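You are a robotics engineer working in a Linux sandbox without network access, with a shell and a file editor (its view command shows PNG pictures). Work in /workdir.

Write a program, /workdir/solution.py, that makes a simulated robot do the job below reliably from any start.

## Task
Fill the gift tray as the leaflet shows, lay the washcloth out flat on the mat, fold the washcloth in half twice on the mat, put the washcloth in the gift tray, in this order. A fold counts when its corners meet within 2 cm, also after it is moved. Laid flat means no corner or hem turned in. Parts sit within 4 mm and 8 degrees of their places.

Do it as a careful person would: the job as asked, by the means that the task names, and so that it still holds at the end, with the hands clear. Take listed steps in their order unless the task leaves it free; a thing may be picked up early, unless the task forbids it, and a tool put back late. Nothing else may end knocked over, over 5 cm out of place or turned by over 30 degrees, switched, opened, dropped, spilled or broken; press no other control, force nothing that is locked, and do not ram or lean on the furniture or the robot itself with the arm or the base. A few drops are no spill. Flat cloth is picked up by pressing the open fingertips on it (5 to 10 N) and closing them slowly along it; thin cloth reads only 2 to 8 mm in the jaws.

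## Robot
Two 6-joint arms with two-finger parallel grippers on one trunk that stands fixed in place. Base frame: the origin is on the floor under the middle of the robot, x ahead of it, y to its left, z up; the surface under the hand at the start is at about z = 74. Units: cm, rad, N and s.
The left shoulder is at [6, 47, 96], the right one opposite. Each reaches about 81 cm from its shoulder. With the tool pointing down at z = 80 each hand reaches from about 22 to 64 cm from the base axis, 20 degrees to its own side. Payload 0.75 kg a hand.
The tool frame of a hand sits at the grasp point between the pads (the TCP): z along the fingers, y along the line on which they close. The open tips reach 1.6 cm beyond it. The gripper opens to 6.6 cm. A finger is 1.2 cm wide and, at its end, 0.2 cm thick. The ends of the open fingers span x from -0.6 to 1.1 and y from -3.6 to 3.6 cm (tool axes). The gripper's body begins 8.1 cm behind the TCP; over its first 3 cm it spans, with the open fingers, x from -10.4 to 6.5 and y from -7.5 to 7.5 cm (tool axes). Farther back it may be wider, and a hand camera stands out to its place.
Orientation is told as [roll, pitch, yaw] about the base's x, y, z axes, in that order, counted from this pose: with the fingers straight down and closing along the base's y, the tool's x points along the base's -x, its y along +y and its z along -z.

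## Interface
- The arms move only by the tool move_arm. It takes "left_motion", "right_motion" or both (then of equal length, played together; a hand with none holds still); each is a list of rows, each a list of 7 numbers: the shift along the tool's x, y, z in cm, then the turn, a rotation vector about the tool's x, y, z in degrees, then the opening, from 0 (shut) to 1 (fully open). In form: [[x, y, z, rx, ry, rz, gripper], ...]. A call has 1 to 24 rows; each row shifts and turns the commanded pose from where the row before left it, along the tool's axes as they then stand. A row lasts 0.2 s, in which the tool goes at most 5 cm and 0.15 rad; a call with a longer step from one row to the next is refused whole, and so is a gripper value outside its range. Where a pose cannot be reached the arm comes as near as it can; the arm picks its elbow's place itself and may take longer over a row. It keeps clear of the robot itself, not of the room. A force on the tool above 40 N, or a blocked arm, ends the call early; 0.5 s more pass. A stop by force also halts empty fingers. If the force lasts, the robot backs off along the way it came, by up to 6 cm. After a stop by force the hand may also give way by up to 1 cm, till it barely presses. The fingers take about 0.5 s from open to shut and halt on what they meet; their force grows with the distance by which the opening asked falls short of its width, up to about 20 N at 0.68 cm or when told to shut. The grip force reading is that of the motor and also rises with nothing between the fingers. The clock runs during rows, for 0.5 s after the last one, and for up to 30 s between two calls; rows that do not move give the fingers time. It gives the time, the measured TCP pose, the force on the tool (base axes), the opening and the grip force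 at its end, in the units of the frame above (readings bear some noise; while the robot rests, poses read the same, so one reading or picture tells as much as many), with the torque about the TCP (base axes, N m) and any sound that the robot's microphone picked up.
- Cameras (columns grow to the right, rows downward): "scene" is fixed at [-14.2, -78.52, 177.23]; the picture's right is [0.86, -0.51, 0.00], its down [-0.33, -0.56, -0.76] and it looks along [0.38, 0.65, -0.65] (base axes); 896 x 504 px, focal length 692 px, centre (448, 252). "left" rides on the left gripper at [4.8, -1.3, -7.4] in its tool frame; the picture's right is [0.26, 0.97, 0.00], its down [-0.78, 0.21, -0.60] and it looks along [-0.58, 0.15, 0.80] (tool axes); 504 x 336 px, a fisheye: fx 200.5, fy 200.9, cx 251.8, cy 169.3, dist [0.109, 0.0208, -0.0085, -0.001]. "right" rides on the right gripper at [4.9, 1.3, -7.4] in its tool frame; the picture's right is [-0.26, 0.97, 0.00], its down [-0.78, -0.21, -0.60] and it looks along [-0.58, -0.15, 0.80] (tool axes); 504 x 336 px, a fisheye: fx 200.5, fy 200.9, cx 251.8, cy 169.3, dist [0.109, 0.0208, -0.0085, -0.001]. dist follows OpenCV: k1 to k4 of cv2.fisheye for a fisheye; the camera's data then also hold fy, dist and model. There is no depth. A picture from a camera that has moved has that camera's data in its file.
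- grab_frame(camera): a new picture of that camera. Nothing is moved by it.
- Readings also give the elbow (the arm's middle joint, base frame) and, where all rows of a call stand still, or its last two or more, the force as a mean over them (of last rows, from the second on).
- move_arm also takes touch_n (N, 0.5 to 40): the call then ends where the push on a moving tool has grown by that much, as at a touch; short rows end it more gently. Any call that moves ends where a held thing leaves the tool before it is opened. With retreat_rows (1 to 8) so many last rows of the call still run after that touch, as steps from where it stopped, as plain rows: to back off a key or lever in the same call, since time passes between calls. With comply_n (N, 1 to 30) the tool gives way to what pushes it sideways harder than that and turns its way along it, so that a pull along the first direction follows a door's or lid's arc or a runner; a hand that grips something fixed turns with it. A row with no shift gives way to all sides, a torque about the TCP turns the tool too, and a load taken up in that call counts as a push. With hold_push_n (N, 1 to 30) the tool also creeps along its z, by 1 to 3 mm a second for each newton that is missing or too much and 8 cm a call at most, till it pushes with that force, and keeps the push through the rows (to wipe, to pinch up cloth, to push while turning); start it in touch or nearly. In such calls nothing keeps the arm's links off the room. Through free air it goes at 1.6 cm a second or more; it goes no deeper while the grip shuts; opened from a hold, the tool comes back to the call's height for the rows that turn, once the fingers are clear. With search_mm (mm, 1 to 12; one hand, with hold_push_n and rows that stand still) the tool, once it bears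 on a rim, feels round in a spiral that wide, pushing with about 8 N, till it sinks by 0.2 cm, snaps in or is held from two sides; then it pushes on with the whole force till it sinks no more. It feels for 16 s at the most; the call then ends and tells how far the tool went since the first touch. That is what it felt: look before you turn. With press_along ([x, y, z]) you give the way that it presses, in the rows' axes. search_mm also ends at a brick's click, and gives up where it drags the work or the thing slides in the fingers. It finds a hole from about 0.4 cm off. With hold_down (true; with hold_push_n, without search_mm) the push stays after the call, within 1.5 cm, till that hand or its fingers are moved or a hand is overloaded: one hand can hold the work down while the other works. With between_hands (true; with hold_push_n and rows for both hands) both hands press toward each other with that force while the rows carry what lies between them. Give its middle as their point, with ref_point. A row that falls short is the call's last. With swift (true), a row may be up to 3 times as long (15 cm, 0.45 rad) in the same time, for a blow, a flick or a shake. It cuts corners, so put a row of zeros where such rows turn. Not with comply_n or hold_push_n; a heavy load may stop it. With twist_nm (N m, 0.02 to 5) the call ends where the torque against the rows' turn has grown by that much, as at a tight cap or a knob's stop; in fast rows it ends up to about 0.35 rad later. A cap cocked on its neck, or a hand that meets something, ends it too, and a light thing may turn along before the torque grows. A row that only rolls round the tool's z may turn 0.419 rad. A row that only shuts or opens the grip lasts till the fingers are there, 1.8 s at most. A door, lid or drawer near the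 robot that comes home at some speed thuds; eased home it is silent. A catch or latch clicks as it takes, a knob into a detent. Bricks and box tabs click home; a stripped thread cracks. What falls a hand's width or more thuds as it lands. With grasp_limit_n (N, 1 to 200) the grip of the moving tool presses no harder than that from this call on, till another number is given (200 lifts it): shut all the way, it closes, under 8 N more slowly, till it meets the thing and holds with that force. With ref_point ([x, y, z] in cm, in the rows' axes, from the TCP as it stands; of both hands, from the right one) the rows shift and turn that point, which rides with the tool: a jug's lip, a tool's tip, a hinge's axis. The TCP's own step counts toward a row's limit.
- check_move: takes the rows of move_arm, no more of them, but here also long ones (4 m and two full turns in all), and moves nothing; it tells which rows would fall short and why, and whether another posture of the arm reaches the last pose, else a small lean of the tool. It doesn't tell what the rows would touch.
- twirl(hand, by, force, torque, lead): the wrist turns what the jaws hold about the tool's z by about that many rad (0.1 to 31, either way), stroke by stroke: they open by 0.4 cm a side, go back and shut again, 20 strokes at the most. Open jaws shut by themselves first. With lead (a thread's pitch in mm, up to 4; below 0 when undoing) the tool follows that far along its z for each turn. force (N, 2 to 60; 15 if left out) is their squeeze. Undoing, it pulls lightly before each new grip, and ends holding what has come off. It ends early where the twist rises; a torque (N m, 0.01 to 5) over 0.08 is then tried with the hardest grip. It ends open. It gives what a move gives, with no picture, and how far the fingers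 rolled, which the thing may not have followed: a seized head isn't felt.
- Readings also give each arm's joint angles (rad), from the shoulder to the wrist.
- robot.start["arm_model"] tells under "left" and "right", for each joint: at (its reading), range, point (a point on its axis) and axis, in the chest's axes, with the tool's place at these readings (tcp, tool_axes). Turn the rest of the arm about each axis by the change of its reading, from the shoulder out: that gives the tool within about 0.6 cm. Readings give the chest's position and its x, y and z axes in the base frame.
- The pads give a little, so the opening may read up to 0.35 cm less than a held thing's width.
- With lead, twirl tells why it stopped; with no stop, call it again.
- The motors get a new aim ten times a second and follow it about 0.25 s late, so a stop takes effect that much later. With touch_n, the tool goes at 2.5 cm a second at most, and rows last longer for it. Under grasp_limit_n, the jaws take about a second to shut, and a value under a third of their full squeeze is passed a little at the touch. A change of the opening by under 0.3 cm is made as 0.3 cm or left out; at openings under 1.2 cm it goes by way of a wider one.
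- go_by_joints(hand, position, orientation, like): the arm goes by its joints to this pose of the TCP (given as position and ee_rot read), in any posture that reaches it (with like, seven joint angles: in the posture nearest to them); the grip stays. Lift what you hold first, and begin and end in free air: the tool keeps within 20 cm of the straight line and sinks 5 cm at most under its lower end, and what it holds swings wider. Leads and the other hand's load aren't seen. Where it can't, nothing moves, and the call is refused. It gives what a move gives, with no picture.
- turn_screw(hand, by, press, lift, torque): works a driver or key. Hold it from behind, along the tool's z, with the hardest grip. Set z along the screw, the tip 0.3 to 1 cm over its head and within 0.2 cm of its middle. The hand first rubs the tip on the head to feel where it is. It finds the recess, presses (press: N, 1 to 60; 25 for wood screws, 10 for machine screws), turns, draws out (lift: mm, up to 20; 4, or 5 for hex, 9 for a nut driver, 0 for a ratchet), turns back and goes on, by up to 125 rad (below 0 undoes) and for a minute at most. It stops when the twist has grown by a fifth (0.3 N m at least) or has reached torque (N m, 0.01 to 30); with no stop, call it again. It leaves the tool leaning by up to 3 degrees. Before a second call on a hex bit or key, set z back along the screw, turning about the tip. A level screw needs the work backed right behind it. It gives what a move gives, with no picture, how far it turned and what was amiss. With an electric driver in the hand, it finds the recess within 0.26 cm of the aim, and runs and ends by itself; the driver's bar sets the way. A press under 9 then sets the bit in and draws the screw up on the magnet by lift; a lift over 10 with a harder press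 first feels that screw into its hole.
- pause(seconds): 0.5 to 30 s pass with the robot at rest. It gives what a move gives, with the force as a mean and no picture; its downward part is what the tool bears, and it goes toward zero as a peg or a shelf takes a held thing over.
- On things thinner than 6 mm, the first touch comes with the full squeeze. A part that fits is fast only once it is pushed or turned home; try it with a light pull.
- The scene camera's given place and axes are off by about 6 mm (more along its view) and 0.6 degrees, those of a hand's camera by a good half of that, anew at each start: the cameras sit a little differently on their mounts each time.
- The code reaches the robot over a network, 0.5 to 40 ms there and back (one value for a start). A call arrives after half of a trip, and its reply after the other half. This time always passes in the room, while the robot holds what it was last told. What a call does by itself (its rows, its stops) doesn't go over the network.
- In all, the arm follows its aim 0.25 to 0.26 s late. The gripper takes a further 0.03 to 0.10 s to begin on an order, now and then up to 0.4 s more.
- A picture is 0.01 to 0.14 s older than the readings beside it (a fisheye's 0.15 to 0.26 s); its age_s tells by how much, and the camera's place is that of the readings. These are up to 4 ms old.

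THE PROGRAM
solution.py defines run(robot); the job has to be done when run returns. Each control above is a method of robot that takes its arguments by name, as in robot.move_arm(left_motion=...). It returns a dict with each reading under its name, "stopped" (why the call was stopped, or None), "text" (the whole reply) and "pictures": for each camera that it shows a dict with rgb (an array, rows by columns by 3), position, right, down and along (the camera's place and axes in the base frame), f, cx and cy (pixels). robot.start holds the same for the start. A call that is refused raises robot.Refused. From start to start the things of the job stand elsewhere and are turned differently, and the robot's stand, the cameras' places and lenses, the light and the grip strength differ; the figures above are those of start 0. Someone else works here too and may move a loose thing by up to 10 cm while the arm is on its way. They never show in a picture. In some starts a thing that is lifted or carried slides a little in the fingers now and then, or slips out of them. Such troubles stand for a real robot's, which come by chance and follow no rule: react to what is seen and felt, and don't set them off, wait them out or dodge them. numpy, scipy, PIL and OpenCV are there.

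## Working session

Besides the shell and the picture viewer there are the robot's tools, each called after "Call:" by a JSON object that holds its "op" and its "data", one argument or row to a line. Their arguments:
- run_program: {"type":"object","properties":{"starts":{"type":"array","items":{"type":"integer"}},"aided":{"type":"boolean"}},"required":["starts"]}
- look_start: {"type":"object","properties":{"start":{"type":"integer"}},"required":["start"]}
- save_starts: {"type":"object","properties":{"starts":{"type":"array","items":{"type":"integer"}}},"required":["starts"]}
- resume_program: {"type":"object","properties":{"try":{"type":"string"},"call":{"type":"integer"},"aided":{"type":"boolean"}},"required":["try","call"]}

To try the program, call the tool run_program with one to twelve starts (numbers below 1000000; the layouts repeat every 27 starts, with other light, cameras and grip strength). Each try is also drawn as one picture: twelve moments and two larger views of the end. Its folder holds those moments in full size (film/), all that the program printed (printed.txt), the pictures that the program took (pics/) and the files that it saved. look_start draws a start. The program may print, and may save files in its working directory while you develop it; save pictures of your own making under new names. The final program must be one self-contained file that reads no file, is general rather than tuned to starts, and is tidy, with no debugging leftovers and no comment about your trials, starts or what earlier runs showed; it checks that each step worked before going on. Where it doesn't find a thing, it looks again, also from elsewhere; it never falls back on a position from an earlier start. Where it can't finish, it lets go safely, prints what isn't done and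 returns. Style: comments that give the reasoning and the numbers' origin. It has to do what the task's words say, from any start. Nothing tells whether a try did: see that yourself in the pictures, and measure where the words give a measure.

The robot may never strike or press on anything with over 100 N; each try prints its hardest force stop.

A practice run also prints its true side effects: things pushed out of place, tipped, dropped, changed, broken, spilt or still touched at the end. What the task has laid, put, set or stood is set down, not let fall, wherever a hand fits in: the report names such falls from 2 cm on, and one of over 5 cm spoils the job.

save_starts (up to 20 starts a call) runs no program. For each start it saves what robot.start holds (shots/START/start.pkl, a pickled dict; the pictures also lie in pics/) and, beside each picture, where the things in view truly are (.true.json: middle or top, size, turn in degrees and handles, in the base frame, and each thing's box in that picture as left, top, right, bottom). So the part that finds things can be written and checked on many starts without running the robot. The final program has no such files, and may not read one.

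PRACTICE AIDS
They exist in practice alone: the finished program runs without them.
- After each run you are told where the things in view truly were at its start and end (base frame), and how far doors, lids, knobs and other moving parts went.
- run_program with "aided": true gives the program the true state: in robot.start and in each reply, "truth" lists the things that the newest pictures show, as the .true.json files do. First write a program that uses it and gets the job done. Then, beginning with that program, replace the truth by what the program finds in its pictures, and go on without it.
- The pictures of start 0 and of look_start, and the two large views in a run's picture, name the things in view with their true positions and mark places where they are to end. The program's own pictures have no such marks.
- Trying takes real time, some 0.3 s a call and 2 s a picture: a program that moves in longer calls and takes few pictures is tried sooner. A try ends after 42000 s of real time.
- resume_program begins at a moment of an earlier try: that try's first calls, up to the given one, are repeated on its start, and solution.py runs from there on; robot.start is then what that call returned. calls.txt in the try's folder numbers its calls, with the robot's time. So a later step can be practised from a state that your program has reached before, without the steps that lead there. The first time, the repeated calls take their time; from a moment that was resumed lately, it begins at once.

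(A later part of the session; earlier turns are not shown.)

```bash
cd /workdir; cat src/e_bench.py
```

```text
# ---------------------------------------------------------------------------
# Looking for things, moving among them, taking them and setting them down
# ---------------------------------------------------------------------------

def hand_solids(width, margin):
    """Fingers and body of a hand; the camera stands out at the body's front."""
    return finger_solids(width, margin) + [
        box_solid((-10.4 - margin, -7.5 - margin, -25), (6.5 + margin, 7.5 + margin, -8.1 + margin)),
        box_solid((2, -3.5, -12), (7.0 + margin, 3.5, -6.5 + margin))]


def inside(points, solids):
    return np.any([(points @ solid[:, :3].T <= solid[:, 3]).all(-1) for solid in solids], axis=0)


def backed(M, distance):
    return M @ pose((0, 0, -distance))


class Grip:
    """A way to hold a thing: a point between the fingertips in its frame, the
    direction (yaw) in which the jaws close, what they then read and how far they open
    before, and a tilt about the line of closing."""

    def __init__(self, point, closing, width, opening, tilt=0.0):
        R = rot(np.radians(tilt) * heading(closing)) @ spin(closing - 90) @ DOWN_AXES
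        self.tool = pose(point - R @ TIPS, R)
        self.width, self.opening, self.cost = width, opening, 0.0


# For each shape, best first: the height of the fingertips above its foot, the
# direction of closing, its width there and the opening. In its place the insert
# stands 1.1 cm above the rim, and the gifts have neighbours along x, but for the
# soap, which has the card along y. The tips end 1.3 cm or more above the insert.
GRIPS = {INSERT: [(2.1, 90, 5.8, 6.6)], REST: [(0.9, 90, 3.2, 5.0)],
         CARD: [(3.4, 90, 0.25, 3.0), (4.6, 0, 6.0, 6.6)], SOAP: [(2.9, 0, 6.0, 6.6), (2.9, 90, 2.2, 4.2)],
         CANDLE: [(2.9, 90, 4.2, 6.2)], BOTTLE: [(3.3, 90, 3.2, 5.2)], BALM: [(3.6, 90, 1.7, 3.8)]}


def grips(shape, places):
    """The grips with level jaws and fingers from above at all of a thing's places,
    the most upright first. Past 50 degrees the hand's body would touch the table."""
    # An insert that has fallen among the gifts may have to be taken off its middle.
    offsets = (0, 4, -4) if shape is INSERT and places[0][2, 3] > MAT_TOP + 0.25 else (0,)
    kinds, found = [(pose((x, 0, height)), *kind) for x in offsets for height, *kind in GRIPS[shape]], []
    if shape is SOAP:   # lying flat, it can also be taken by its top and its foot
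        kinds.append((pose(shape.middle, rot([0, np.pi / 2, 0])), 0, shape.size[2], 6.2))
    for rank, (frame, closing, width, opening) in enumerate(kinds):
        # On a thing that lies, the tips reach past its middle as far as the table allows.
        room = (places[0] @ frame)[2, 3] - apply(places[0], shape.points)[:, 2].min()
        for flip, tilt in itertools.product((0, 180), range(-90, 91, 5)):
            grip = Grip(np.zeros(3), closing + flip, width, opening, tilt)
            lean = lean_of(places[0] @ frame @ grip.tool)
            bite = min(0.9, room - 0.15 - np.sin(np.radians(lean))) * (lean_of(places[0]) > 45)
            grip.tool = frame @ backed(grip.tool, -max(0.0, bite))
            tools = [place @ grip.tool for place in places]
            grip.cost = max(map(lean_of, tools)) / 10 + 10 * rank
            if all(M[2, 2] < 0 and lean_of(M) <= 51 and abs(M[2, 1]) < 0.4 for M in tools):
                found.append(grip)
    return sorted(found, key=lambda grip: grip.cost)


# The arm strays by 2 to 3 mm even on a short way, and the seats leave 1.5 to 2 mm
# in all. So a part comes in tilted and short of its seat: its low side dips in,
# meets the far wall and draws the light tray along, till the high side drops in too.
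# The slopes along x and y (degrees) are about two thirds of those that would jam.
ENTRY_SLOPES = {INSERT: (3, 4.5), CARD: (6, 12), SOAP: (7, 7), CANDLE: (10, 10), BOTTLE: (13, 13), BALM: (18, 18)}
ENTRY_SHORT, ENTRY_PAST = 0.28, 0.2


class Entry:
    """A sweep of a part over its seat in a level direction, in the axes of the seat's rim."""

    def __init__(self, shape, way, across_first=True):
        self.way = np.sign(way) if shape.period else unit(way)
        self.slope = np.radians(ENTRY_SLOPES[shape]) * self.way[:2]
        self.start = -ENTRY_SHORT * self.way
        dips = np.abs(self.slope) * shape.size[:2] / 2
        # A block goes in along one axis, is levelled that way, and then goes along the other.
        # Going across first, its long sides guide it; going across last, they square the tray to it.
        axes = np.eye(3)[[1, 0] if across_first else [0, 1]]
        self.legs = list(self.way * axes) if shape.period else [self.way]
        self.last_shares = axes[1, :2]
        # The height of the foot's middle when it lands, and of its high side above that at the end.
        self.landing, self.dip = (dips[0] - dips[1], dips @ self.last_shares) if shape.period else (0.0, norm(dips))
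        # Between the legs, the foot's height and the shares of its slopes.
        self.between = (-self.landing, (1, 1)) if across_first else (-self.dip, self.last_shares)
        self.clearance = dips[0] if shape.period else self.dip
        self.push = self.way if across_first else self.legs[-1]

    def at(self, place, z, shares=(1, 1)):
        return pose(place * (1, 1, 0) + UP * z, rot(np.cross(UP, np.r_[self.slope * shares, 0])))


# The share of a thing's edge points that a true fit has at least, where it is not 0.45.
LEAST_SHARE = {TRAY: 0.3, CARD: 0.3, INSERT: 0.55}


class Bench(Body):
    """The robot with what it knows of its table."""

    def __init__(self, robot):
        super().__init__(robot)
        self.things = {shape: Thing(shape) for shape in (TRAY, INSERT, REST, CARD, SOAP, CANDLE, BOTTLE, BALM)}
        self.mat = None
        self.cloth_points = np.zeros((0, 3))

    def known(self, *but):
        return [thing for thing in self.things.values() if thing.offset is not None and thing not in but]

    def load(self, arm):
        return [thing for thing in self.known() if thing.rides_on(arm)]

    def busy(self, arm):
        """Whether a hand holds a thing, or up to four layers of cloth."""
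        return bool(self.load(arm)) or (arm.opening == 0 and 0.12 < arm.width < 1.5)

    def floor(self, point):
        on_mat = np.abs(apply(inv(self.mat), point)[:2]).max() < MAT_HALF
        return MAT_TOP if on_mat else TABLE

    def other(self, arm):
        return self.right if arm is self.left else self.left

    def nearest(self, point):
        return self.left if point[1] > 0 else self.right

    # ---- moving

    def obstacles(self, *but):
        return np.vstack([np.zeros((0, 3))] + [thing.points for thing in self.known(*but)])

    @staticmethod
    def clashes(M, solids, points):
        """Whether solids in the tool frame would hold any of the points at the pose M."""
        return inside(apply(inv(M), points[norm(points - M[:3, 3]) < 22]), solids).any()

    def solids(self, arm, width, margin):
        """The hand and a box round each thing that it carries, in the tool frame."""
        solids = hand_solids(width, margin)
        for thing in self.load(arm):
            to_thing = inv(thing.pose) @ arm.tool
            box = box_solid(thing.shape.low - margin, thing.shape.high + margin)
            solids.append(np.c_[box[:, :3] @ to_thing[:3, :3], box[:, 3] - box[:, :3] @ to_thing[:3, 3]])
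        return solids

    def move(self, arm, *path, **options):
        arrived = super().move(arm, *path, **options)
        self.check_hold(arm)
        return arrived

    def travel(self, arm, goal, opening=None, speed=25.0):
        """Goes up, across and down to a pose. A load goes no higher than it takes to
        clear the things on the way: what slips from a low hand does not fall far."""
        self.make_way(self.other(arm), goal)
        load, start = self.load(arm), arm.tool
        solids = self.solids(arm, max(arm.width, opening or 0), 0.8)
        points = np.vstack([self.obstacles(*load), self.cloth_points])
        lowest = min(start[2, 3], goal[2, 3]) if load else TABLE + 12
        for z in lowest + np.arange(0, 24):
            ends = [M if z <= M[2, 3] else arm.leaning(raised(M, z - M[2, 3])) for M in (start, goal)]
            joints = [arm.solve(M, WRIST_REACH + 0.7) for M in ends]
            if any(q is None for q in joints):
                continue
            way = [pose(ends[0][:3, 3] + share * (ends[1] - ends[0])[:3, 3],
                        arm.true(joints[0] + share * (joints[1] - joints[0]))[:3, :3])
                   for share in np.linspace(0, 1, 24)[1:-1]]
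            # Under way the arm sags by up to 1.5 cm more than where it comes to rest.
            sags = [min(1.5, *(norm((M - end)[:2, 3]) / 3 for end in ends)) for M in way]
            if not any(self.clashes(raised(M, -sag), solids, points) or arm.meets_plate(M) for M, sag in zip(way, sags)):
                break
        path = [M for M, plain in zip(ends, (start, goal)) if M is not plain] + [goal]
        if not self.move(arm, *path, speed=speed, opening=opening):
            raise Lost(f"the {arm.name} hand was stopped on its way")

    def parking(self, arm):
        return arm.reaching((30, arm.side * 38, 102), -arm.side * 50, 10)

    def rise(self, arm):
        """Lifts a low hand straight up, clear of all that stands on the table."""
        above = arm.leaning(raised(arm.tool, TABLE + 13 - arm.tool[2, 3]))
        if arm.tool[2, 3] < TABLE + 11.5 and arm.can(above):
            self.move(arm, above)

    def make_way(self, arm, goal):
        """Parks an empty hand if it is within 32 cm of where the other one is going."""
        near = arm.side * (arm.tool[1, 3] - goal[1, 3]) < 32
        if near and not self.busy(arm) and norm(arm.tool[:3, 3] - self.parking(arm)[:3, 3]) > 3:
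            self.rise(arm)
            self.move(arm, self.parking(arm), speed=25)

    # ---- looking

    def area(self):
        """The table within reach; it ends 2.4 cm before the mat, and 70 cm either side of its middle."""
        x, y = self.mat[:2, 3]
        return (x - MAT_HALF - 1.4, max(-72, y - 66)), (68, min(60, y + 66))

    def survey(self, turn=0.0):
        """Pictures of the whole table from three distances a side. A loaded hand stays."""
        arms = [arm for arm in self.arms if not self.busy(arm)]
        views = [self.look(arm) for arm in self.arms if arm not in arms]
        for arm in arms:
            self.rise(arm)
        for x, z, tilt in ((26, 103, 0), (37, 104, 4), (45, 102, 16)):
            paths = {arm: [arm.reaching((x, arm.side * (31 - turn / 3), z), -arm.side * turn, tilt)] for arm in arms}
            self.move_both(paths, 25, {arm: FULL_OPEN for arm in arms})
            views += [self.look(arm) for arm in arms]
        return views

    def views_of(self, arm, point, distance):
        """Pictures of a place from two sides, for depth."""
        views = []
        for turn, ahead in ((-35, 0), (35, 14)):
            M = arm.viewing(point, distance, arm.azimuth(point) + turn, 0, ahead)
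            if M is not None:
                aside = shifted(M, heading(arm.azimuth(point) + 90) * turn * distance / 130)
                self.travel(arm, aside if arm.can(aside) else M, FULL_OPEN)
                views.append(self.look(arm))
        return views

    def spot(self, thing, views, area, fallen=False):
        """Searches pictures for a thing; True if it is there."""
        floors = [TABLE + 0.25]
        insert = self.things[INSERT]
        if thing.shape in POCKETS and insert.carrier is self.things[TRAY]:
            floors += [insert.pose[2, 3] + INSERT_TOP - depth for depth in (0, POCKET_DEPTH)]
        if thing.shape is CARD:
            floors.append(TABLE + 0.9)   # in its rest
        riders = [other for other in self.known() if other.rides_on(thing)]
        last, seat = None if thing.offset is None else thing.pose, None
        host = self.things[TRAY] if thing is insert else insert
        if thing.shape in SEATS and last is not None and host.rides_on(self.things[TRAY]) | (thing is insert):
            seat = host.pose @ SEATS[thing.shape]
            seat = seat if norm((seat - last)[:2, 3]) < 3 else None
        M = search(thing.shape, views, self.known(thing, *riders), area, floors, last, seat, fallen)
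        if M is None:
            return False
        if thing.offset is not None and thing.shape.period < 360 and M[2, 2] > 0.9:
            # Of the turns that look alike, the one nearest to the last known is meant.
            change = yaw_of(thing.pose) - yaw_of(M)
            M = M @ upright(0, 0, 0, change - (wrap(change, 180) if thing.shape.period else 0))
        support = self.support(thing, M)
        if lean_of(M) > 60:   # the pictures tell the height of a lying thing less well than its floor does
            floor = support.pose[2, 3] + TRAY_FLOOR if support else self.floor(M[:3, 3])
            M = raised(M, max(0.0, floor - apply(M, thing.shape.points)[:, 2].min()))
        thing.settle(M, support)
        if thing.shape is TRAY and insert.seated:
            any(self.refit(insert, view) for view in views)
        return True

    def support(self, thing, M):
        """The thing that another one stands in, if any."""
        for shape in (INSERT, REST, TRAY) if thing.shape in POCKETS else (TRAY,) if thing.shape is INSERT else ():
            host = self.things[shape]
            if host.offset is not None and (np.abs(apply(inv(host.pose), M[:3, 3])[:2]) < shape.size[:2] / 2).all():
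                return host
        return None

    def around(self, place):
        low, high = self.area()
        return np.maximum(place[:2] - 16, low), np.minimum(place[:2] + 16, high)

    def find(self, thing, places=(), fallen=False):
        """Looks for a thing round its last place, or closely at other likely places,
        and then over the whole table, twice. Returns the pictures that show it."""
        spots = [] if thing.offset is None else [(thing.middle, 30), (thing.middle, 19)]
        for place, distance in spots + [(place, 19) for place in places]:
            place = np.r_[place[:2], TABLE + 2]
            arm = self.nearest(place)
            if self.busy(arm):   # the other hand looks across, from well away
                arm, distance = self.other(arm), distance + 22
            views = self.views_of(arm, place, distance)
            if views and self.spot(thing, views, self.around(place), fallen):
                return views
        for turn in (0, 60):
            views = self.survey(turn)
            if self.spot(thing, views, self.area(), fallen):
                return views
        raise Trouble(f"the {thing.name} was not found")

    def refit(self, thing, view, swivels=()):
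        """Corrects a thing's pose by a close picture; False if it is not about there.
        A held thing is also tried as if it had swivelled in the jaws by so many degrees."""
        if thing.shape is CARD and isinstance(thing.carrier, Thing):
            thing = thing.carrier   # seen from above, a standing card is a mere line
        held = isinstance(thing.carrier, Arm)
        spread, axes = (HELD, view.tool) if held else (ASKEW if 5 < lean_of(thing.pose) < 85 else RESTING, None)
        reaches = (5.0, 11.0, 25.0)
        if thing.shape is TRAY:
            # From close by its pale, parallel edges are mistaken for one another, and
            # the pictures that found it are better. This one only confirms them.
            spread, reaches = np.array(RESTING) / 25, (3.5,)
        fits = []
        while len(fits) < len(reaches) and not any(fit[1] > 0.75 for fit in fits):
            fits.append(fit_shape(thing.shape, thing.pose, [view], self.known(thing), reaches[len(fits)], spread, axes))
        M, share, count = max(fits, key=lambda fit: fit[1])
        for swivel in swivels:
            guess = view.tool @ pose(R=rot([0, np.radians(swivel), 0])) @ thing.offset
            fit = fit_shape(thing.shape, guess, [view], self.known(thing), 14.0, spread, axes)
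            if fit[1] > share + 0.08:
                M, share, count = fit
        say("refit", thing.name, "held" * held, to_six(inv(thing.pose) @ M) * [1, 1, 1, 57, 57, 57], round(share, 2), count)
        if share < LEAST_SHARE.get(thing.shape, 0.45) or count < 20:
            return False
        if thing.shape is INSERT and thing.seated:
            # The insert is a close fit in the tray and far easier to see, so it places both.
            tray = M @ inv(BAY)
            thing.carrier.settle(upright(*tray[:2, 3], M[2, 3] - TRAY_FLOOR, yaw_of(tray)), None)
        else:
            thing.settle(M, thing.carrier)
        return True

    # ---- taking and setting down

    def riders(self, thing):
        return [other for other in self.known() if other.rides_on(thing)]

    def top(self, thing):
        return max(other.points[:, 2].max() for other in [thing] + self.riders(thing))

    def best_grip(self, arm, thing, *places):
        """The cheapest grip that suits all the places, or None. Leaning costs, and so
        does a wrist near the end of its roll, which leaves no room to correct."""
        points, best = self.obstacles(thing, *self.riders(thing)), None
        for grip in grips(thing.shape, places):
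            tools = [place @ grip.tool for place in places]
            if best and grip.cost >= best.cost:
                break
            if not all(arm.can(M, backed(M, 4)) for M in tools):
                continue
            if any(self.clashes(M, hand_solids(grip.opening if M is tools[0] else grip.width + 0.8, 0.1), points)
                   for M in tools):
                continue
            roll = max(abs(arm.solve(M)[5]) for M in tools)
            grip.cost += roll / 10 + 10 * max(0.0, roll - 2.7)
            if not best or grip.cost < best.cost:
                best = grip
        return best

    def check_hold(self, arm):
        """Raises Lost if the thing in a hand has slipped out: the jaws have closed."""
        for thing in self.load(arm):
            if thing.carrier is arm and arm.width < 0.5 * thing.held_width:
                thing.settle(thing.pose, None)
                raise Lost(f"the {thing.name} slipped out of the {arm.name} hand")

    def close_on(self, arm, thing, grip, limit=200):
        """Brings the jaws round a thing and shuts them. Returns the tool's target."""
        depth = self.top(thing) - apply(thing.pose @ grip.tool, TIPS)[2]
        self.travel(arm, arm.leaning(backed(thing.pose @ grip.tool, depth + 2.5)), grip.opening)
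        # The last look comes as late as it can, for the thing may have been moved.
        if not self.refit(thing, self.look(arm)):
            raise Lost(f"the {thing.name} is no longer where it was")
        target = thing.pose @ grip.tool
        self.move(arm, backed(target, depth + 0.7), speed=10)
        self.creep(arm, backed(target, depth + 0.5), TIPS, 0.15, 2)
        self.move(arm, target, speed=3, free=False, touch_n=20)
        say("take", thing.name, apply(inv(target), apply(arm.tool, TIPS)) - TIPS, arm.force)
        if (inv(target) @ arm.tool)[2, 3] > -0.6:
            self.grip(arm, 0, limit)
            say("width", arm.width, arm.squeeze)
            # The pads give by up to 0.35 cm.
            if max(grip.width - 0.5, grip.width / 3) < arm.width < grip.width + 0.25:
                return target
            self.grip(arm, grip.opening)
        self.move(arm, backed(target, depth + 2.0), speed=10)
        raise Lost(f"the {arm.name} hand missed the {thing.name}")

    def take(self, arm, thing, goal):
        """Grips a thing so that it can be set down at the goal, and lifts it clear."""
        grip = self.best_grip(arm, thing, thing.pose, goal)
        if grip is None:
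            raise Lost(f"the {arm.name} hand has no grip on the {thing.name}")
        target = self.close_on(arm, thing, grip)
        # A thing that stands in a seat must leave it straight up.
        lift = 2.4 if thing.carrier in (self.things[REST], self.things[INSERT]) else 1.5
        # Closing centres the thing between the pads, and squares it to them.
        slide = (inv(arm.tool) @ target)[:3, 3] * (1, 0, 1)
        thing.origin, thing.held_width = thing.pose, arm.width
        thing.settle(arm.tool @ pose(slide) @ inv(grip.tool), arm)
        self.move(arm, raised(target, lift), speed=8)

    def let_go(self, arm, thing, carrier):
        """Opens the jaws by no more than neighbours allow, and backs off."""
        thing.settle(thing.pose, carrier)
        self.grip(arm, min(arm.width + 1.4, FULL_OPEN))
        self.move(arm, arm.leaning(backed(arm.tool, self.top(thing) - apply(arm.tool, TIPS)[2] + 2.5)), speed=12)

    def hover(self, arm, thing, goal):
        """Carries a thing to a pose and sees how it now sits in the jaws."""
        self.travel(arm, goal @ inv(thing.offset), speed=18)
        view = self.look(arm)
        self.check_hold(arm)
        self.refit(thing, view)
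        return view

    def set_down(self, arm, thing, goal):
        self.hover(arm, thing, raised(goal, 1.5))
        self.move(arm, raised(goal, -0.25) @ inv(thing.offset), speed=6, free=False)
        say("set down", thing.name, to_six(inv(goal) @ thing.pose), arm.force)
        self.let_go(arm, thing, None)
        thing.settle(shifted(goal, (thing.pose - goal)[:3, 3] * (1, 1, 0)), None)

    def lookout(self, arm, thing, host, mouth):
        """A place near a seat's mouth from where the held thing leaves edges of the
        host in view, both lengthwise and across. Near and low places are preferred."""
        solids, points = self.solids(arm, arm.width, 0.6), self.obstacles(thing)
        stand_in, choices = Thing(thing.shape), [(0.0, (0, 0, 7))]
        for offset in itertools.product((0, -5, 5), (4, -4, 10), (2.5, 7)):
            stand_in.settle(mouth @ pose(offset), None)
            M = stand_in.pose @ inv(thing.offset)
            if arm.can(M) and not self.clashes(M, solids, points):
                edges = visible_edges(host.shape, host.pose, arm.view.moved_to(M), self.known(host, thing) + [stand_in])
                shown = min(45, *np.abs(edges[:, 3:5]).sum(0))
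                choices.append((shown - norm(offset) / 2 - 2 * offset[2], offset))
        return mouth @ pose(max(choices)[1])

    def entries(self, arm, thing, host, mouth):
        """The sweeps that the arm can make without touching the parts nearby. It
        strays most along its reach, so those that go that way come first."""
        inward = host.pose[:3, :3].T @ heading(arm.azimuth(mouth[:3, 3]) + 180) * (1, 1, 0)
        solids, points, found = hand_solids(arm.width, 0.15), self.obstacles(thing), []
        for turn in (0, 180, 90, 270):
            way = spin(turn) @ inward
            if thing.shape is INSERT:
                way[1] = 1.0   # toward the end wall, not the small stops
            entry = Entry(thing.shape, way, thing.shape is not INSERT or thing.sweeps % 2 == 0)
            tools = [mouth @ M @ inv(thing.offset) for M in (entry.at(entry.start, 1.0), entry.at(0.4 * entry.way, -0.5))]
            if arm.can(*tools) and not any(self.clashes(M, solids, points) for M in tools):
                found.append(entry)
        return found

    def sweep(self, arm, thing, mouth, entry, depth):
        """Works a held part into its seat; True if it went all the way down."""
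        def go(place, z, shares, speed=1.5):
            self.move(arm, mouth @ entry.at(place, z, shares) @ inv(thing.offset), speed=speed, free=False)
            say("sweep", np.r_[place[:2], z], to_six(inv(mouth) @ thing.pose) * [1, 1, 1, 57, 57, 57], arm.force)
            return (inv(mouth) @ thing.pose)[:3, 3]

        above = mouth @ entry.at(entry.start, entry.clearance + 0.5) @ inv(thing.offset)
        self.travel(arm, raised(above, 0.7), speed=12)
        self.move(arm, above, speed=4)
        self.creep(arm, above, thing.offset[:3, 3], 0.15, 2)
        say("way", entry.way)
        # The arm gives by 1 cm to 8 N, and a part that hangs by one end swivels in the jaws
        # from 5 N on. So the aim lies only 3 mm below the part, and runs ahead of it
        # till friction is overcome.
        aim, shares = entry.start, (1, 1)
        foot = go(aim, entry.landing - 0.3, shares, 2)
        rim = max(0.0, foot[2] - entry.landing)
        for leg in entry.legs:
            if leg is not entry.legs[0]:
                foot = go(aim + 0.2 * entry.legs[0], rim + entry.between[0] - 0.25, entry.between[1])
                aim, shares = foot + 0.1 * entry.legs[0], entry.last_shares
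            for lead in (0.3, 0.7, 1.1):
                aim = aim + leg * (ENTRY_PAST + lead - aim @ leg)
                foot = go(aim, max(foot[2] - 0.25, -0.7), shares)
                if foot @ leg > ENTRY_PAST - 0.05:
                    break
        # It keeps pushing on, tilted, till the high side is well below the rim.
        for z in (0.55, 0.85):
            aim = aim + 0.25 * entry.push
            foot = go(aim, rim - entry.dip - z, shares)
            if foot[2] < rim - entry.dip - 0.25:
                foot = go(foot, min(foot[2] - 0.3, -1.1), (0, 0), 2)
                return go(foot, -depth - 0.4, (0, 0), 3)[2] < rim + 0.45 - depth
        return False

    def tap(self, arm, card, mouth):
        """Pictures do not tell how far the card stands out of the jaws, and it slides under a
        push. So it is touched down on the wood between its slot and the soap's pocket."""
        place = mouth @ pose((0, -0.82, 0))
        self.travel(arm, raised(place, 1.2) @ inv(card.offset), speed=12)
        self.move(arm, raised(place, -0.45) @ inv(card.offset), speed=3, free=False)
        say("tap", to_six(inv(place) @ card.pose) * [1, 1, 1, 57, 57, 57], arm.force)
        card.settle(raised(card.pose, (mouth - card.pose)[2, 3]), arm)

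    def fit_in(self, arm, thing, host, seat, depth, tries):
        """Puts a held thing into its seat (a pose in the host), so deep below a rim.
        False if it would not go in; it is then still held."""
        def mouth():
            return host.pose @ raised(seat, depth)

        for _ in range(tries):
            view = self.hover(arm, thing, self.lookout(arm, thing, host, mouth()))
            if not self.refit(host, view):
                self.find(self.things[TRAY])
                self.refit(host, self.hover(arm, thing, self.lookout(arm, thing, host, mouth())))
            entries = self.entries(arm, thing, host, mouth())
            if not entries:
                break
            if thing.shape is CARD:
                self.tap(arm, thing, mouth())
            # Each try takes another way; the insert takes each in both orders of its legs.
            entry = entries[thing.sweeps // (2 if thing.shape is INSERT else 1) % len(entries)]
            thing.sweeps += 1
            if self.sweep(arm, thing, mouth(), entry, depth):
                # The tray has come along: the seat is where the part is.
                tray = self.things[TRAY]
                tray.settle(shifted(tray.pose, (thing.pose - host.pose @ seat)[:3, 3] * (1, 1, 0)), None)
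                self.let_go(arm, thing, host)
                thing.settle(host.pose @ seat, host)
                return True
            # It may have swivelled, so it comes out with room to spare and is looked at.
            height = mouth()[2, 3] + 1.0 + thing.shape.size[0] / 10 - thing.pose[2, 3]
            self.move(arm, arm.leaning(raised(arm.tool, height)), speed=6)
            self.refit(thing, self.look(arm), (-10, 10, -20, 20, -30, 30))
        return False

    def persist(self, thing, step, tries=8):
        """Runs a step on a thing; after a failed grasp it finds the thing and starts over."""
        for _ in range(tries):
            try:
                return step()
            except MISHAPS as reason:
                say("LOST", reason)
                # Jaws that have shut over a pocket would grip it from inside as they open.
                for arm in self.arms:
                    if not self.busy(arm):
                        self.rise(arm)
                # It may have been moved along with what it stands in.
                tray, rest = self.things[TRAY], self.things[REST]
                if thing.rides_on(tray):
                    self.find(tray)
                sought = rest if thing.rides_on(rest) else thing
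                if not isinstance(sought.carrier, Arm):
                    views = self.find(sought, fallen=True)
                    # What has fallen may have knocked the gifts over.
                    for gift in self.known(sought, *(self.things[shape] for shape in (TRAY, INSERT, REST, CARD))):
                        if gift.carrier in (tray, None) and norm(gift.middle - sought.middle) < 18:
                            self.spot(gift, views, self.around(gift.middle), fallen=True)
        raise Trouble(f"the {thing.name} could not be handled")
```

```bash
cd /workdir; cat src/f_tray.py
```

```text
# ---------------------------------------------------------------------------
# Filling the tray
# ---------------------------------------------------------------------------

GIFTS = (SOAP, CANDLE, BOTTLE, BALM)
CLOTH_PLACE = np.array([0.0, -3.3, TRAY_FLOOR])   # the middle of the tray's free part


class Packer(Bench):
    """Steps 1 to 5 of the leaflet."""

    def take_stock(self, views):
        """Finds all the rigid things, and the room that the cloth takes."""
        views = self.survey() + views
        low, high = self.area()
        tray, rest, card = (self.things[shape] for shape in (TRAY, REST, CARD))
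        for shape in (TRAY, INSERT) + GIFTS:
            if not self.spot(self.things[shape], views, (low, high)):
                # From afar a bright picture may wash a gift out against the tray's floor.
                self.find(self.things[shape], apply(tray.pose, [(0, -5, 0), (0, 5, 0)]) if shape in GIFTS else ())
        # The tray looks the same from both ends, but the gifts leave the insert's bay free.
        if np.mean([apply(inv(tray.pose), self.things[shape].middle)[1] for shape in GIFTS]) > 0:
            places = {shape: self.things[shape].pose for shape in GIFTS}
            tray.settle(tray.pose @ upright(0, 0, 0, 180), None)
            for shape, place in places.items():
                self.things[shape].settle(place, self.things[shape].carrier)
        for shape in GIFTS:
            self.face(self.things[shape], yaw_of(tray.pose))
        # The rest is of the tray's wood, so it is sought beside the tray.
        if not self.spot(rest, views, ((low[0], tray.points[:, 1].max() + 2), high)):
            self.find(rest)
        # The card stands 0.8 cm above the rest's foot, with its print (its -y) to the front.
        self.face(rest, -90)
        card.settle(rest.pose @ pose((0, 0, 0.8)), rest)
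        self.cloth_points = cloth_hull(views, (low, high))

    @staticmethod
    def face(thing, yaw):
        """Of the turns of a standing thing that look alike, takes the nearest to a yaw."""
        if thing.pose[2, 2] > 0.9:
            change = yaw - yaw_of(thing.pose)
            turn = change - (wrap(change, thing.shape.period) if thing.shape.period else 0)
            thing.settle(thing.pose @ upright(0, 0, 0, turn), thing.carrier)

    def tray_shift(self):
        """The least shift that takes the tray off the mat, leaves a hand room between the mat
        and the gifts, and brings all that is to be done in the tray within easy reach, but
        takes it no nearer to the leaflet behind the mat."""
        tray, arm = self.things[TRAY].pose, self.right
        outline = apply(tray, TRAY.edges(None)[::3, :3])
        work = apply(tray, [(-8.3, 10.2, 0), (8.3, 10.2, 0), (-5, -8, 0), (5, -8, 0)])

        def depth_behind_mat(points):
            return points[np.abs(points[:, 1] - self.mat[1, 3]) < 36, 0].max(initial=0)

        def off_mat(points):
            return np.abs(apply(inv(self.mat), points)[:, :2]).max(1).min() - MAT_HALF

        def cost(shift):
            reach = norm((work + shift - arm.shoulder)[:, :2])
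            faults = [2.5 - off_mat(outline + shift), 9 - off_mat(work[:2] + shift),
                      28 - reach.min(), reach.max() - 55, 27 - (work + shift)[:, 0].min(),
                      depth_behind_mat(outline + shift) - max(56, depth_behind_mat(outline)),
                      *np.minimum(self.area()[0], outline.min(0)[:2]) - (outline + shift).min(0)[:2]]
            return norm(shift) + 10 * np.maximum(faults, 0).sum()

        return min(level_grid((-14, -28), (12, 8), 1.0, 0.0).reshape(-1, 3), key=cost)

    def clear_mat(self):
        """Draws the tray aside by its wall, if it is in the way or out of reach."""
        tray, arm = self.things[TRAY], self.right
        shift = self.tray_shift()
        say("tray shift", shift)
        if norm(shift) < 1.5:
            return
        shift = shift + unit(shift)   # the arm trails, and the tray may turn a little
        points, way = self.obstacles(tray), tray.pose[:3, :3].T @ unit(shift)
        choices = []
        for *point, dx, dy, _ in polyline(rectangle(0, 0, 20.6, 27.0, TRAY_RIM - 1.2), 0.5):
            beside_stop = abs(point[1] - 6.9) < 2
            if beside_stop or min(10.3 - abs(point[0]), 13.5 - abs(point[1]), key=lambda gap: gap < 0.1) < 2:
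                continue
            for flip in (90, 270):
                grip = Grip(np.array(point), bearing((dx, dy)) + flip, 0.6, 2.6)
                M = tray.pose @ grip.tool
                # Drawn along a line through its middle, the tray does not turn.
                cost = abs(np.cross(point, way)[2]) + 3 * (point @ way < 0) + abs(wrap(yaw_of(M) - 180)) / 200
                choices.append((cost, len(choices), grip, M))
        for _, _, grip, M in sorted(choices):
            if arm.can(M, backed(M, 4), shifted(M, shift)) and not self.clashes(M, hand_solids(grip.opening, 0.3), points):
                break
        else:
            raise Trouble("the tray cannot be drawn off the mat")
        self.drag(arm, tray, grip, shift)
        if norm(self.tray_shift()) > 2.5:
            raise Lost("the tray is not yet clear of the mat")

    def drag(self, arm, thing, grip, shift, limit=200):
        """Draws a thing, with what it stands in, over the table."""
        target = self.close_on(arm, thing, grip, limit)
        self.move(arm, shifted(target, shift), speed=6, free=False)
        base = thing.carrier or thing
        base.settle(shifted(base.pose, (arm.tool - target)[:3, 3] * (1, 1, 0)), None)
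        self.let_go(arm, thing, thing.carrier)
        self.find(base)

    def shoving(self, thing, place, way, gap):
        """The pose in which both fingertips are about to push a block across its length:
        in the insert's widest pocket, or else behind it. They lean so that the hand stays on
        the side away from the robot's plate."""
        wall = (*POCKETS[SOAP], 0) if thing.shape is INSERT else (0, 0, 0)
        wall = apply(place, wall) + way * (1.15 if thing.shape is INSERT else -thing.shape.size[1] / 2)
        outward = way * np.sign(way[0])
        point = wall - way * (0.65 + gap) + UP * (thing.shape.size[2] - 0.9)
        return self.left.hand(point, bearing(outward), 20, bearing(-outward), TIPS)

    def shove(self, thing, goal):
        arm = self.left
        way = thing.pose[:3, 1] * np.sign(thing.pose[:3, 1] @ (goal - thing.pose)[:3, 3])
        self.travel(arm, raised(self.shoving(thing, thing.pose, way, 0.5), 4), 3.6)
        if not self.refit(thing, self.look(arm)):
            raise Lost(f"the {thing.name} is no longer where it was")
        way = thing.pose[:3, 1] * np.sign(thing.pose[:3, 1] @ way)
        start, end = self.shoving(thing, thing.pose, way, 0.5), shifted(thing.pose, (goal - thing.pose)[:3, 3] @ way * way)
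        self.move(arm, raised(start, 1.6), speed=8)
        self.creep(arm, raised(start, 1.4), TIPS, 0.15, 2)
        # Fingers that land on the block's top draw it along by friction.
        self.move(arm, start, speed=2, free=False, touch_n=9)
        self.move(arm, raised(self.shoving(thing, end, way, -0.4), min(0.5, arm.tool[2, 3] - start[2, 3])), speed=5, free=False)
        self.move(arm, shifted(arm.tool, -0.4 * way), shifted(arm.tool, 5 * UP - 0.4 * way), speed=10)
        thing.settle(end, None)
        self.find(thing)

    def free_at(self, thing, place, margin):
        """Whether a thing would stand there wholly on the table, with so much room round it."""
        points = np.vstack([self.obstacles(thing, *self.riders(thing)), self.cloth_points])
        own = apply(place, thing.shape.points[::7])
        return own[:, 0].min() > self.area()[0][0] and cdist(own[:, :2], points[:, :2]).min() > margin

    def meeting_place(self, arm, thing, stance, next_grip):
        """A free place between the arms where one of them can set a thing down in a
        stance, so that both this grip and the next are easy; None if there is none."""
        def stretch(spot):
            return max(norm(spot - side.shoulder[:2]) for side in self.arms) + 8 / (spot[0] - 26)

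        found = []
        for x, y in sorted(itertools.product(range(30, 47, 4), range(-16, 9, 4)), key=stretch):
            for turn in (0, 30, -30, 60, -60, 90, -90, 120, -120, 150, -150, 180):
                place = upright(x, y, self.floor((x, y, 0)), yaw_of(thing.pose) + turn) @ stance
                first = self.free_at(thing, place, 3.5) and self.best_grip(arm, thing, thing.pose, place)
                second = first and next_grip(place)
                if second:
                    found.append((first.cost + second.cost + abs(turn) / 300, len(found), place))
                    if found[-1][0] < 0.8:
                        return place
            if len(found) > 5:
                break
        return min(found)[2] if found else None

    def carry(self, arm, thing, goal):
        if thing.carrier is not arm:
            self.take(arm, thing, goal)
        self.set_down(arm, thing, goal)

    def within_reach(self, thing, place, outward):
        """Moves a place away from the robot till the left hand could grip a thing
        there from above, and a little more, since a pushed thing falls short."""
        grip = Grip(UP * GRIPS[thing.shape][0][0], 90, 0, 0).tool
        for step in np.arange(0, 12, 0.5):
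            M = shifted(place, outward * (step - 0.8))
            if any(self.left.can(M @ upright(0, 0, 0, turn) @ grip) for turn in (0, 180)):
                break
        return shifted(place, outward * step)

    def off_plate(self, thing):
        """Gets the insert or the rest out from beside the plate, where no hand can close on it."""
        arm, outward = self.left, thing.pose[:3, 1] * np.sign(thing.pose[0, 1])
        place = self.within_reach(thing, shifted(thing.pose, outward * 1.5), outward)
        if thing.shape is REST:
            # There is no room for the fingers behind it, but its card can be held. The grip is
            # gentle and low, or the rest would tip, and by the faces as soon as they are in reach.
            card, shift = self.things[CARD], (place - thing.pose)[:3, 3]
            options = [Grip(UP * 2.7, closing + flip, width, opening, tilt) for _, closing, width, opening in GRIPS[CARD]
                       for tilt in (0, 15, -15, 25, -25) for flip in (0, 180)]
            for grip in options:
                M = card.pose @ grip.tool
                if arm.can(shifted(M, -0.7 * outward), backed(M, 7), shifted(M, shift)):
                    return self.drag(arm, card, grip, shift, 8)
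            raise Trouble("the card rest cannot be reached")
        grip = self.best_grip(arm, thing, place)
        in_the_way = self.clashes(self.shoving(thing, place, outward, 0), hand_solids(3.6, 1.5), self.obstacles(thing))
        if in_the_way or not (self.free_at(thing, place, 1.5) and grip and grip.cost < 2.5):
            self.persist(self.things[REST], lambda: self.bring(CARD))
        if not self.best_grip(arm, thing, thing.pose):
            self.shove(thing, place)

    def stand_up(self, thing):
        """Stands a fallen gift up. The hand has to lean by 45 degrees before and after,
        so a gift that lies among other things is first laid down in the open."""
        def erect(place):
            middle = apply(place, thing.shape.middle)
            turn = rot(unit(np.cross(place[:3, 2], UP)) * np.arccos(place[2, 2]))
            return pose((*middle[:2], self.floor(middle)), turn @ place[:3, :3])

        def next_grip(place):
            return self.best_grip(self.right, thing, place, erect(place))

        if thing.carrier is not None or not next_grip(thing.pose):
            stance = max(thing.shape.stances, key=lambda M: abs(M[2, :3] @ thing.pose[2, :3]))
            if stance[2, :3] @ thing.pose[2, :3] < 0:   # it lies on the opposite side
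                stance = stance @ upright(0, 0, 0, 180)
            arms = [arm for arm in (self.right, self.left) if self.best_grip(arm, thing, thing.pose)]
            place = self.meeting_place(arms[0], thing, stance, next_grip) if arms else None
            if place is None:
                raise Lost(f"the fallen {thing.name} cannot be gripped")
            self.carry(arms[0], thing, place)
            self.find(thing)
        self.carry(self.right, thing, erect(thing.pose))
        self.find(thing)

    def bring(self, shape):
        """Passes a part on till the right hand can take it straight to its seat.
        The card cannot stand alone, so it comes in its rest."""
        thing, goal = self.things[shape], self.things[TRAY].pose @ BAY
        goal = goal if shape is INSERT else goal @ SEATS[shape]
        load = thing.carrier if thing.carrier is self.things[REST] else thing
        if shape in GIFTS and lean_of(thing.pose) > 60 and thing.carrier not in self.arms:
            self.stand_up(thing)

        def last_grip(place):
            return self.best_grip(self.right, thing, place @ inv(load.pose) @ thing.pose, goal)

        grip = thing.carrier is self.right or last_grip(load.pose)
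        if grip is True or grip and grip.cost < 3.5:
            return
        if load.shape is REST and self.rest_home is None:
            self.rest_home = load.pose
        for _ in range(3 if load.shape in (INSERT, REST) and load.carrier is None else 0):
            if load.pose[0, 3] < 33 and not any(self.best_grip(arm, load, load.pose) for arm in self.arms):
                self.off_plate(load)
        for arm in [load.carrier] if load.carrier in self.arms else self.arms:
            place = self.best_grip(arm, load, load.pose) and self.meeting_place(arm, load, np.eye(4), last_grip)
            if place is not None:
                return self.carry(arm, load, place)
        raise Lost(f"the {thing.name} cannot be brought within reach")

    def seated(self, shape, views):
        """Whether pictures show a part level, down in its seat and within 3 mm of its middle.
        The insert may have drawn the tray along; there is no other place within 1.2 cm
        where it could lie on the tray's floor."""
        thing, host = self.things[shape], self.things[TRAY if shape is INSERT else INSERT]
        seat = host.pose @ SEATS[shape]
        M, share, _ = max((fit_shape(shape, seat, views, self.known(thing), reach, (0.5, 0.5, 0.3, 0.03, 0.03, 0.1))
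                           for reach in (5.0, 12.0)), key=lambda fit: fit[1])
        miss = to_six(inv(seat) @ M)
        say("seated", shape.name, miss * [1, 1, 1, 57, 57, 57], round(share, 2))
        return (share > LEAST_SHARE.get(shape, 0.4) and norm(miss[:2]) < (1.2 if shape is INSERT else 0.3)
                and abs(miss[2]) < 0.45 and norm(miss[3:]) < np.radians(6))

    def pack(self, shape):
        """Takes a part with the right hand and puts it into its seat."""
        arm, thing, tray = self.right, self.things[shape], self.things[TRAY]
        host = tray if shape is INSERT else self.things[INSERT]
        for gift in (self.things[gift] for gift in GIFTS if shape is INSERT):
            # A gift that was knocked over may lie in the insert's bay.
            if lean_of(gift.pose) > 60 and gift.carrier is tray and apply(inv(tray.pose), gift.points)[:, 1].max() > 6.5:
                self.persist(gift, lambda: self.stand_up(gift))
        self.bring(shape)
        if thing.carrier is not arm:
            if shape is INSERT:
                self.find(tray)   # once it is held, the insert hides most of the tray
            self.take(arm, thing, host.pose @ SEATS[shape])
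        depth, tries = (TRAY_RIM - TRAY_FLOOR, 1) if shape is INSERT else (POCKET_DEPTH, 8 if shape is CARD else 4)
        if not self.fit_in(arm, thing, host, SEATS[shape], depth, tries):
            if shape is not CARD:   # the card cannot stand by itself
                self.set_down(arm, thing, thing.origin)
            raise Lost(f"the {thing.name} would not go into the {host.name}")
        # From above, a leaning part looks much like an upright one, so it is seen from the side too.
        views = [self.look(arm)]
        for side in (-8, 8):
            aside = arm.leaning(shifted(arm.tool, side * host.pose[:3, 1] + 2 * UP))
            if len(views) < 2 and arm.can(aside):
                self.travel(arm, aside)
                views.append(self.look(arm))
        for again in (False, True):
            if again:
                views = self.views_of(arm, thing.middle, 22)
            if host is not tray and views:
                self.refit(host, views[0])
            thing.seated = bool(views) and self.seated(shape, views)
            if thing.seated:
                self.refit(self.things[INSERT], views[0])
                return
        raise Lost(f"the {thing.name} is not in its seat")

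    def return_rest(self):
        """Puts the rest back where it stood; the last bit toward the plate it is pushed."""
        rest, home = self.things[REST], self.rest_home
        if home is not None and norm((rest.pose - home)[:2, 3]) > 6.5:
            outward = home[:3, 1] * np.sign(home[0, 1])
            self.carry(self.left, rest, self.within_reach(rest, home, outward))
        if home is not None and norm((rest.pose - home)[:2, 3]) > 2.5:
            self.shove(rest, home)

    def fill_tray(self):
        things = self.things
        self.rest_home = None
        self.persist(things[TRAY], self.clear_mat)
        for shape in (INSERT, CARD) + GIFTS:
            self.persist(things[shape], lambda: self.pack(shape))
        self.persist(things[REST], self.return_rest)
```

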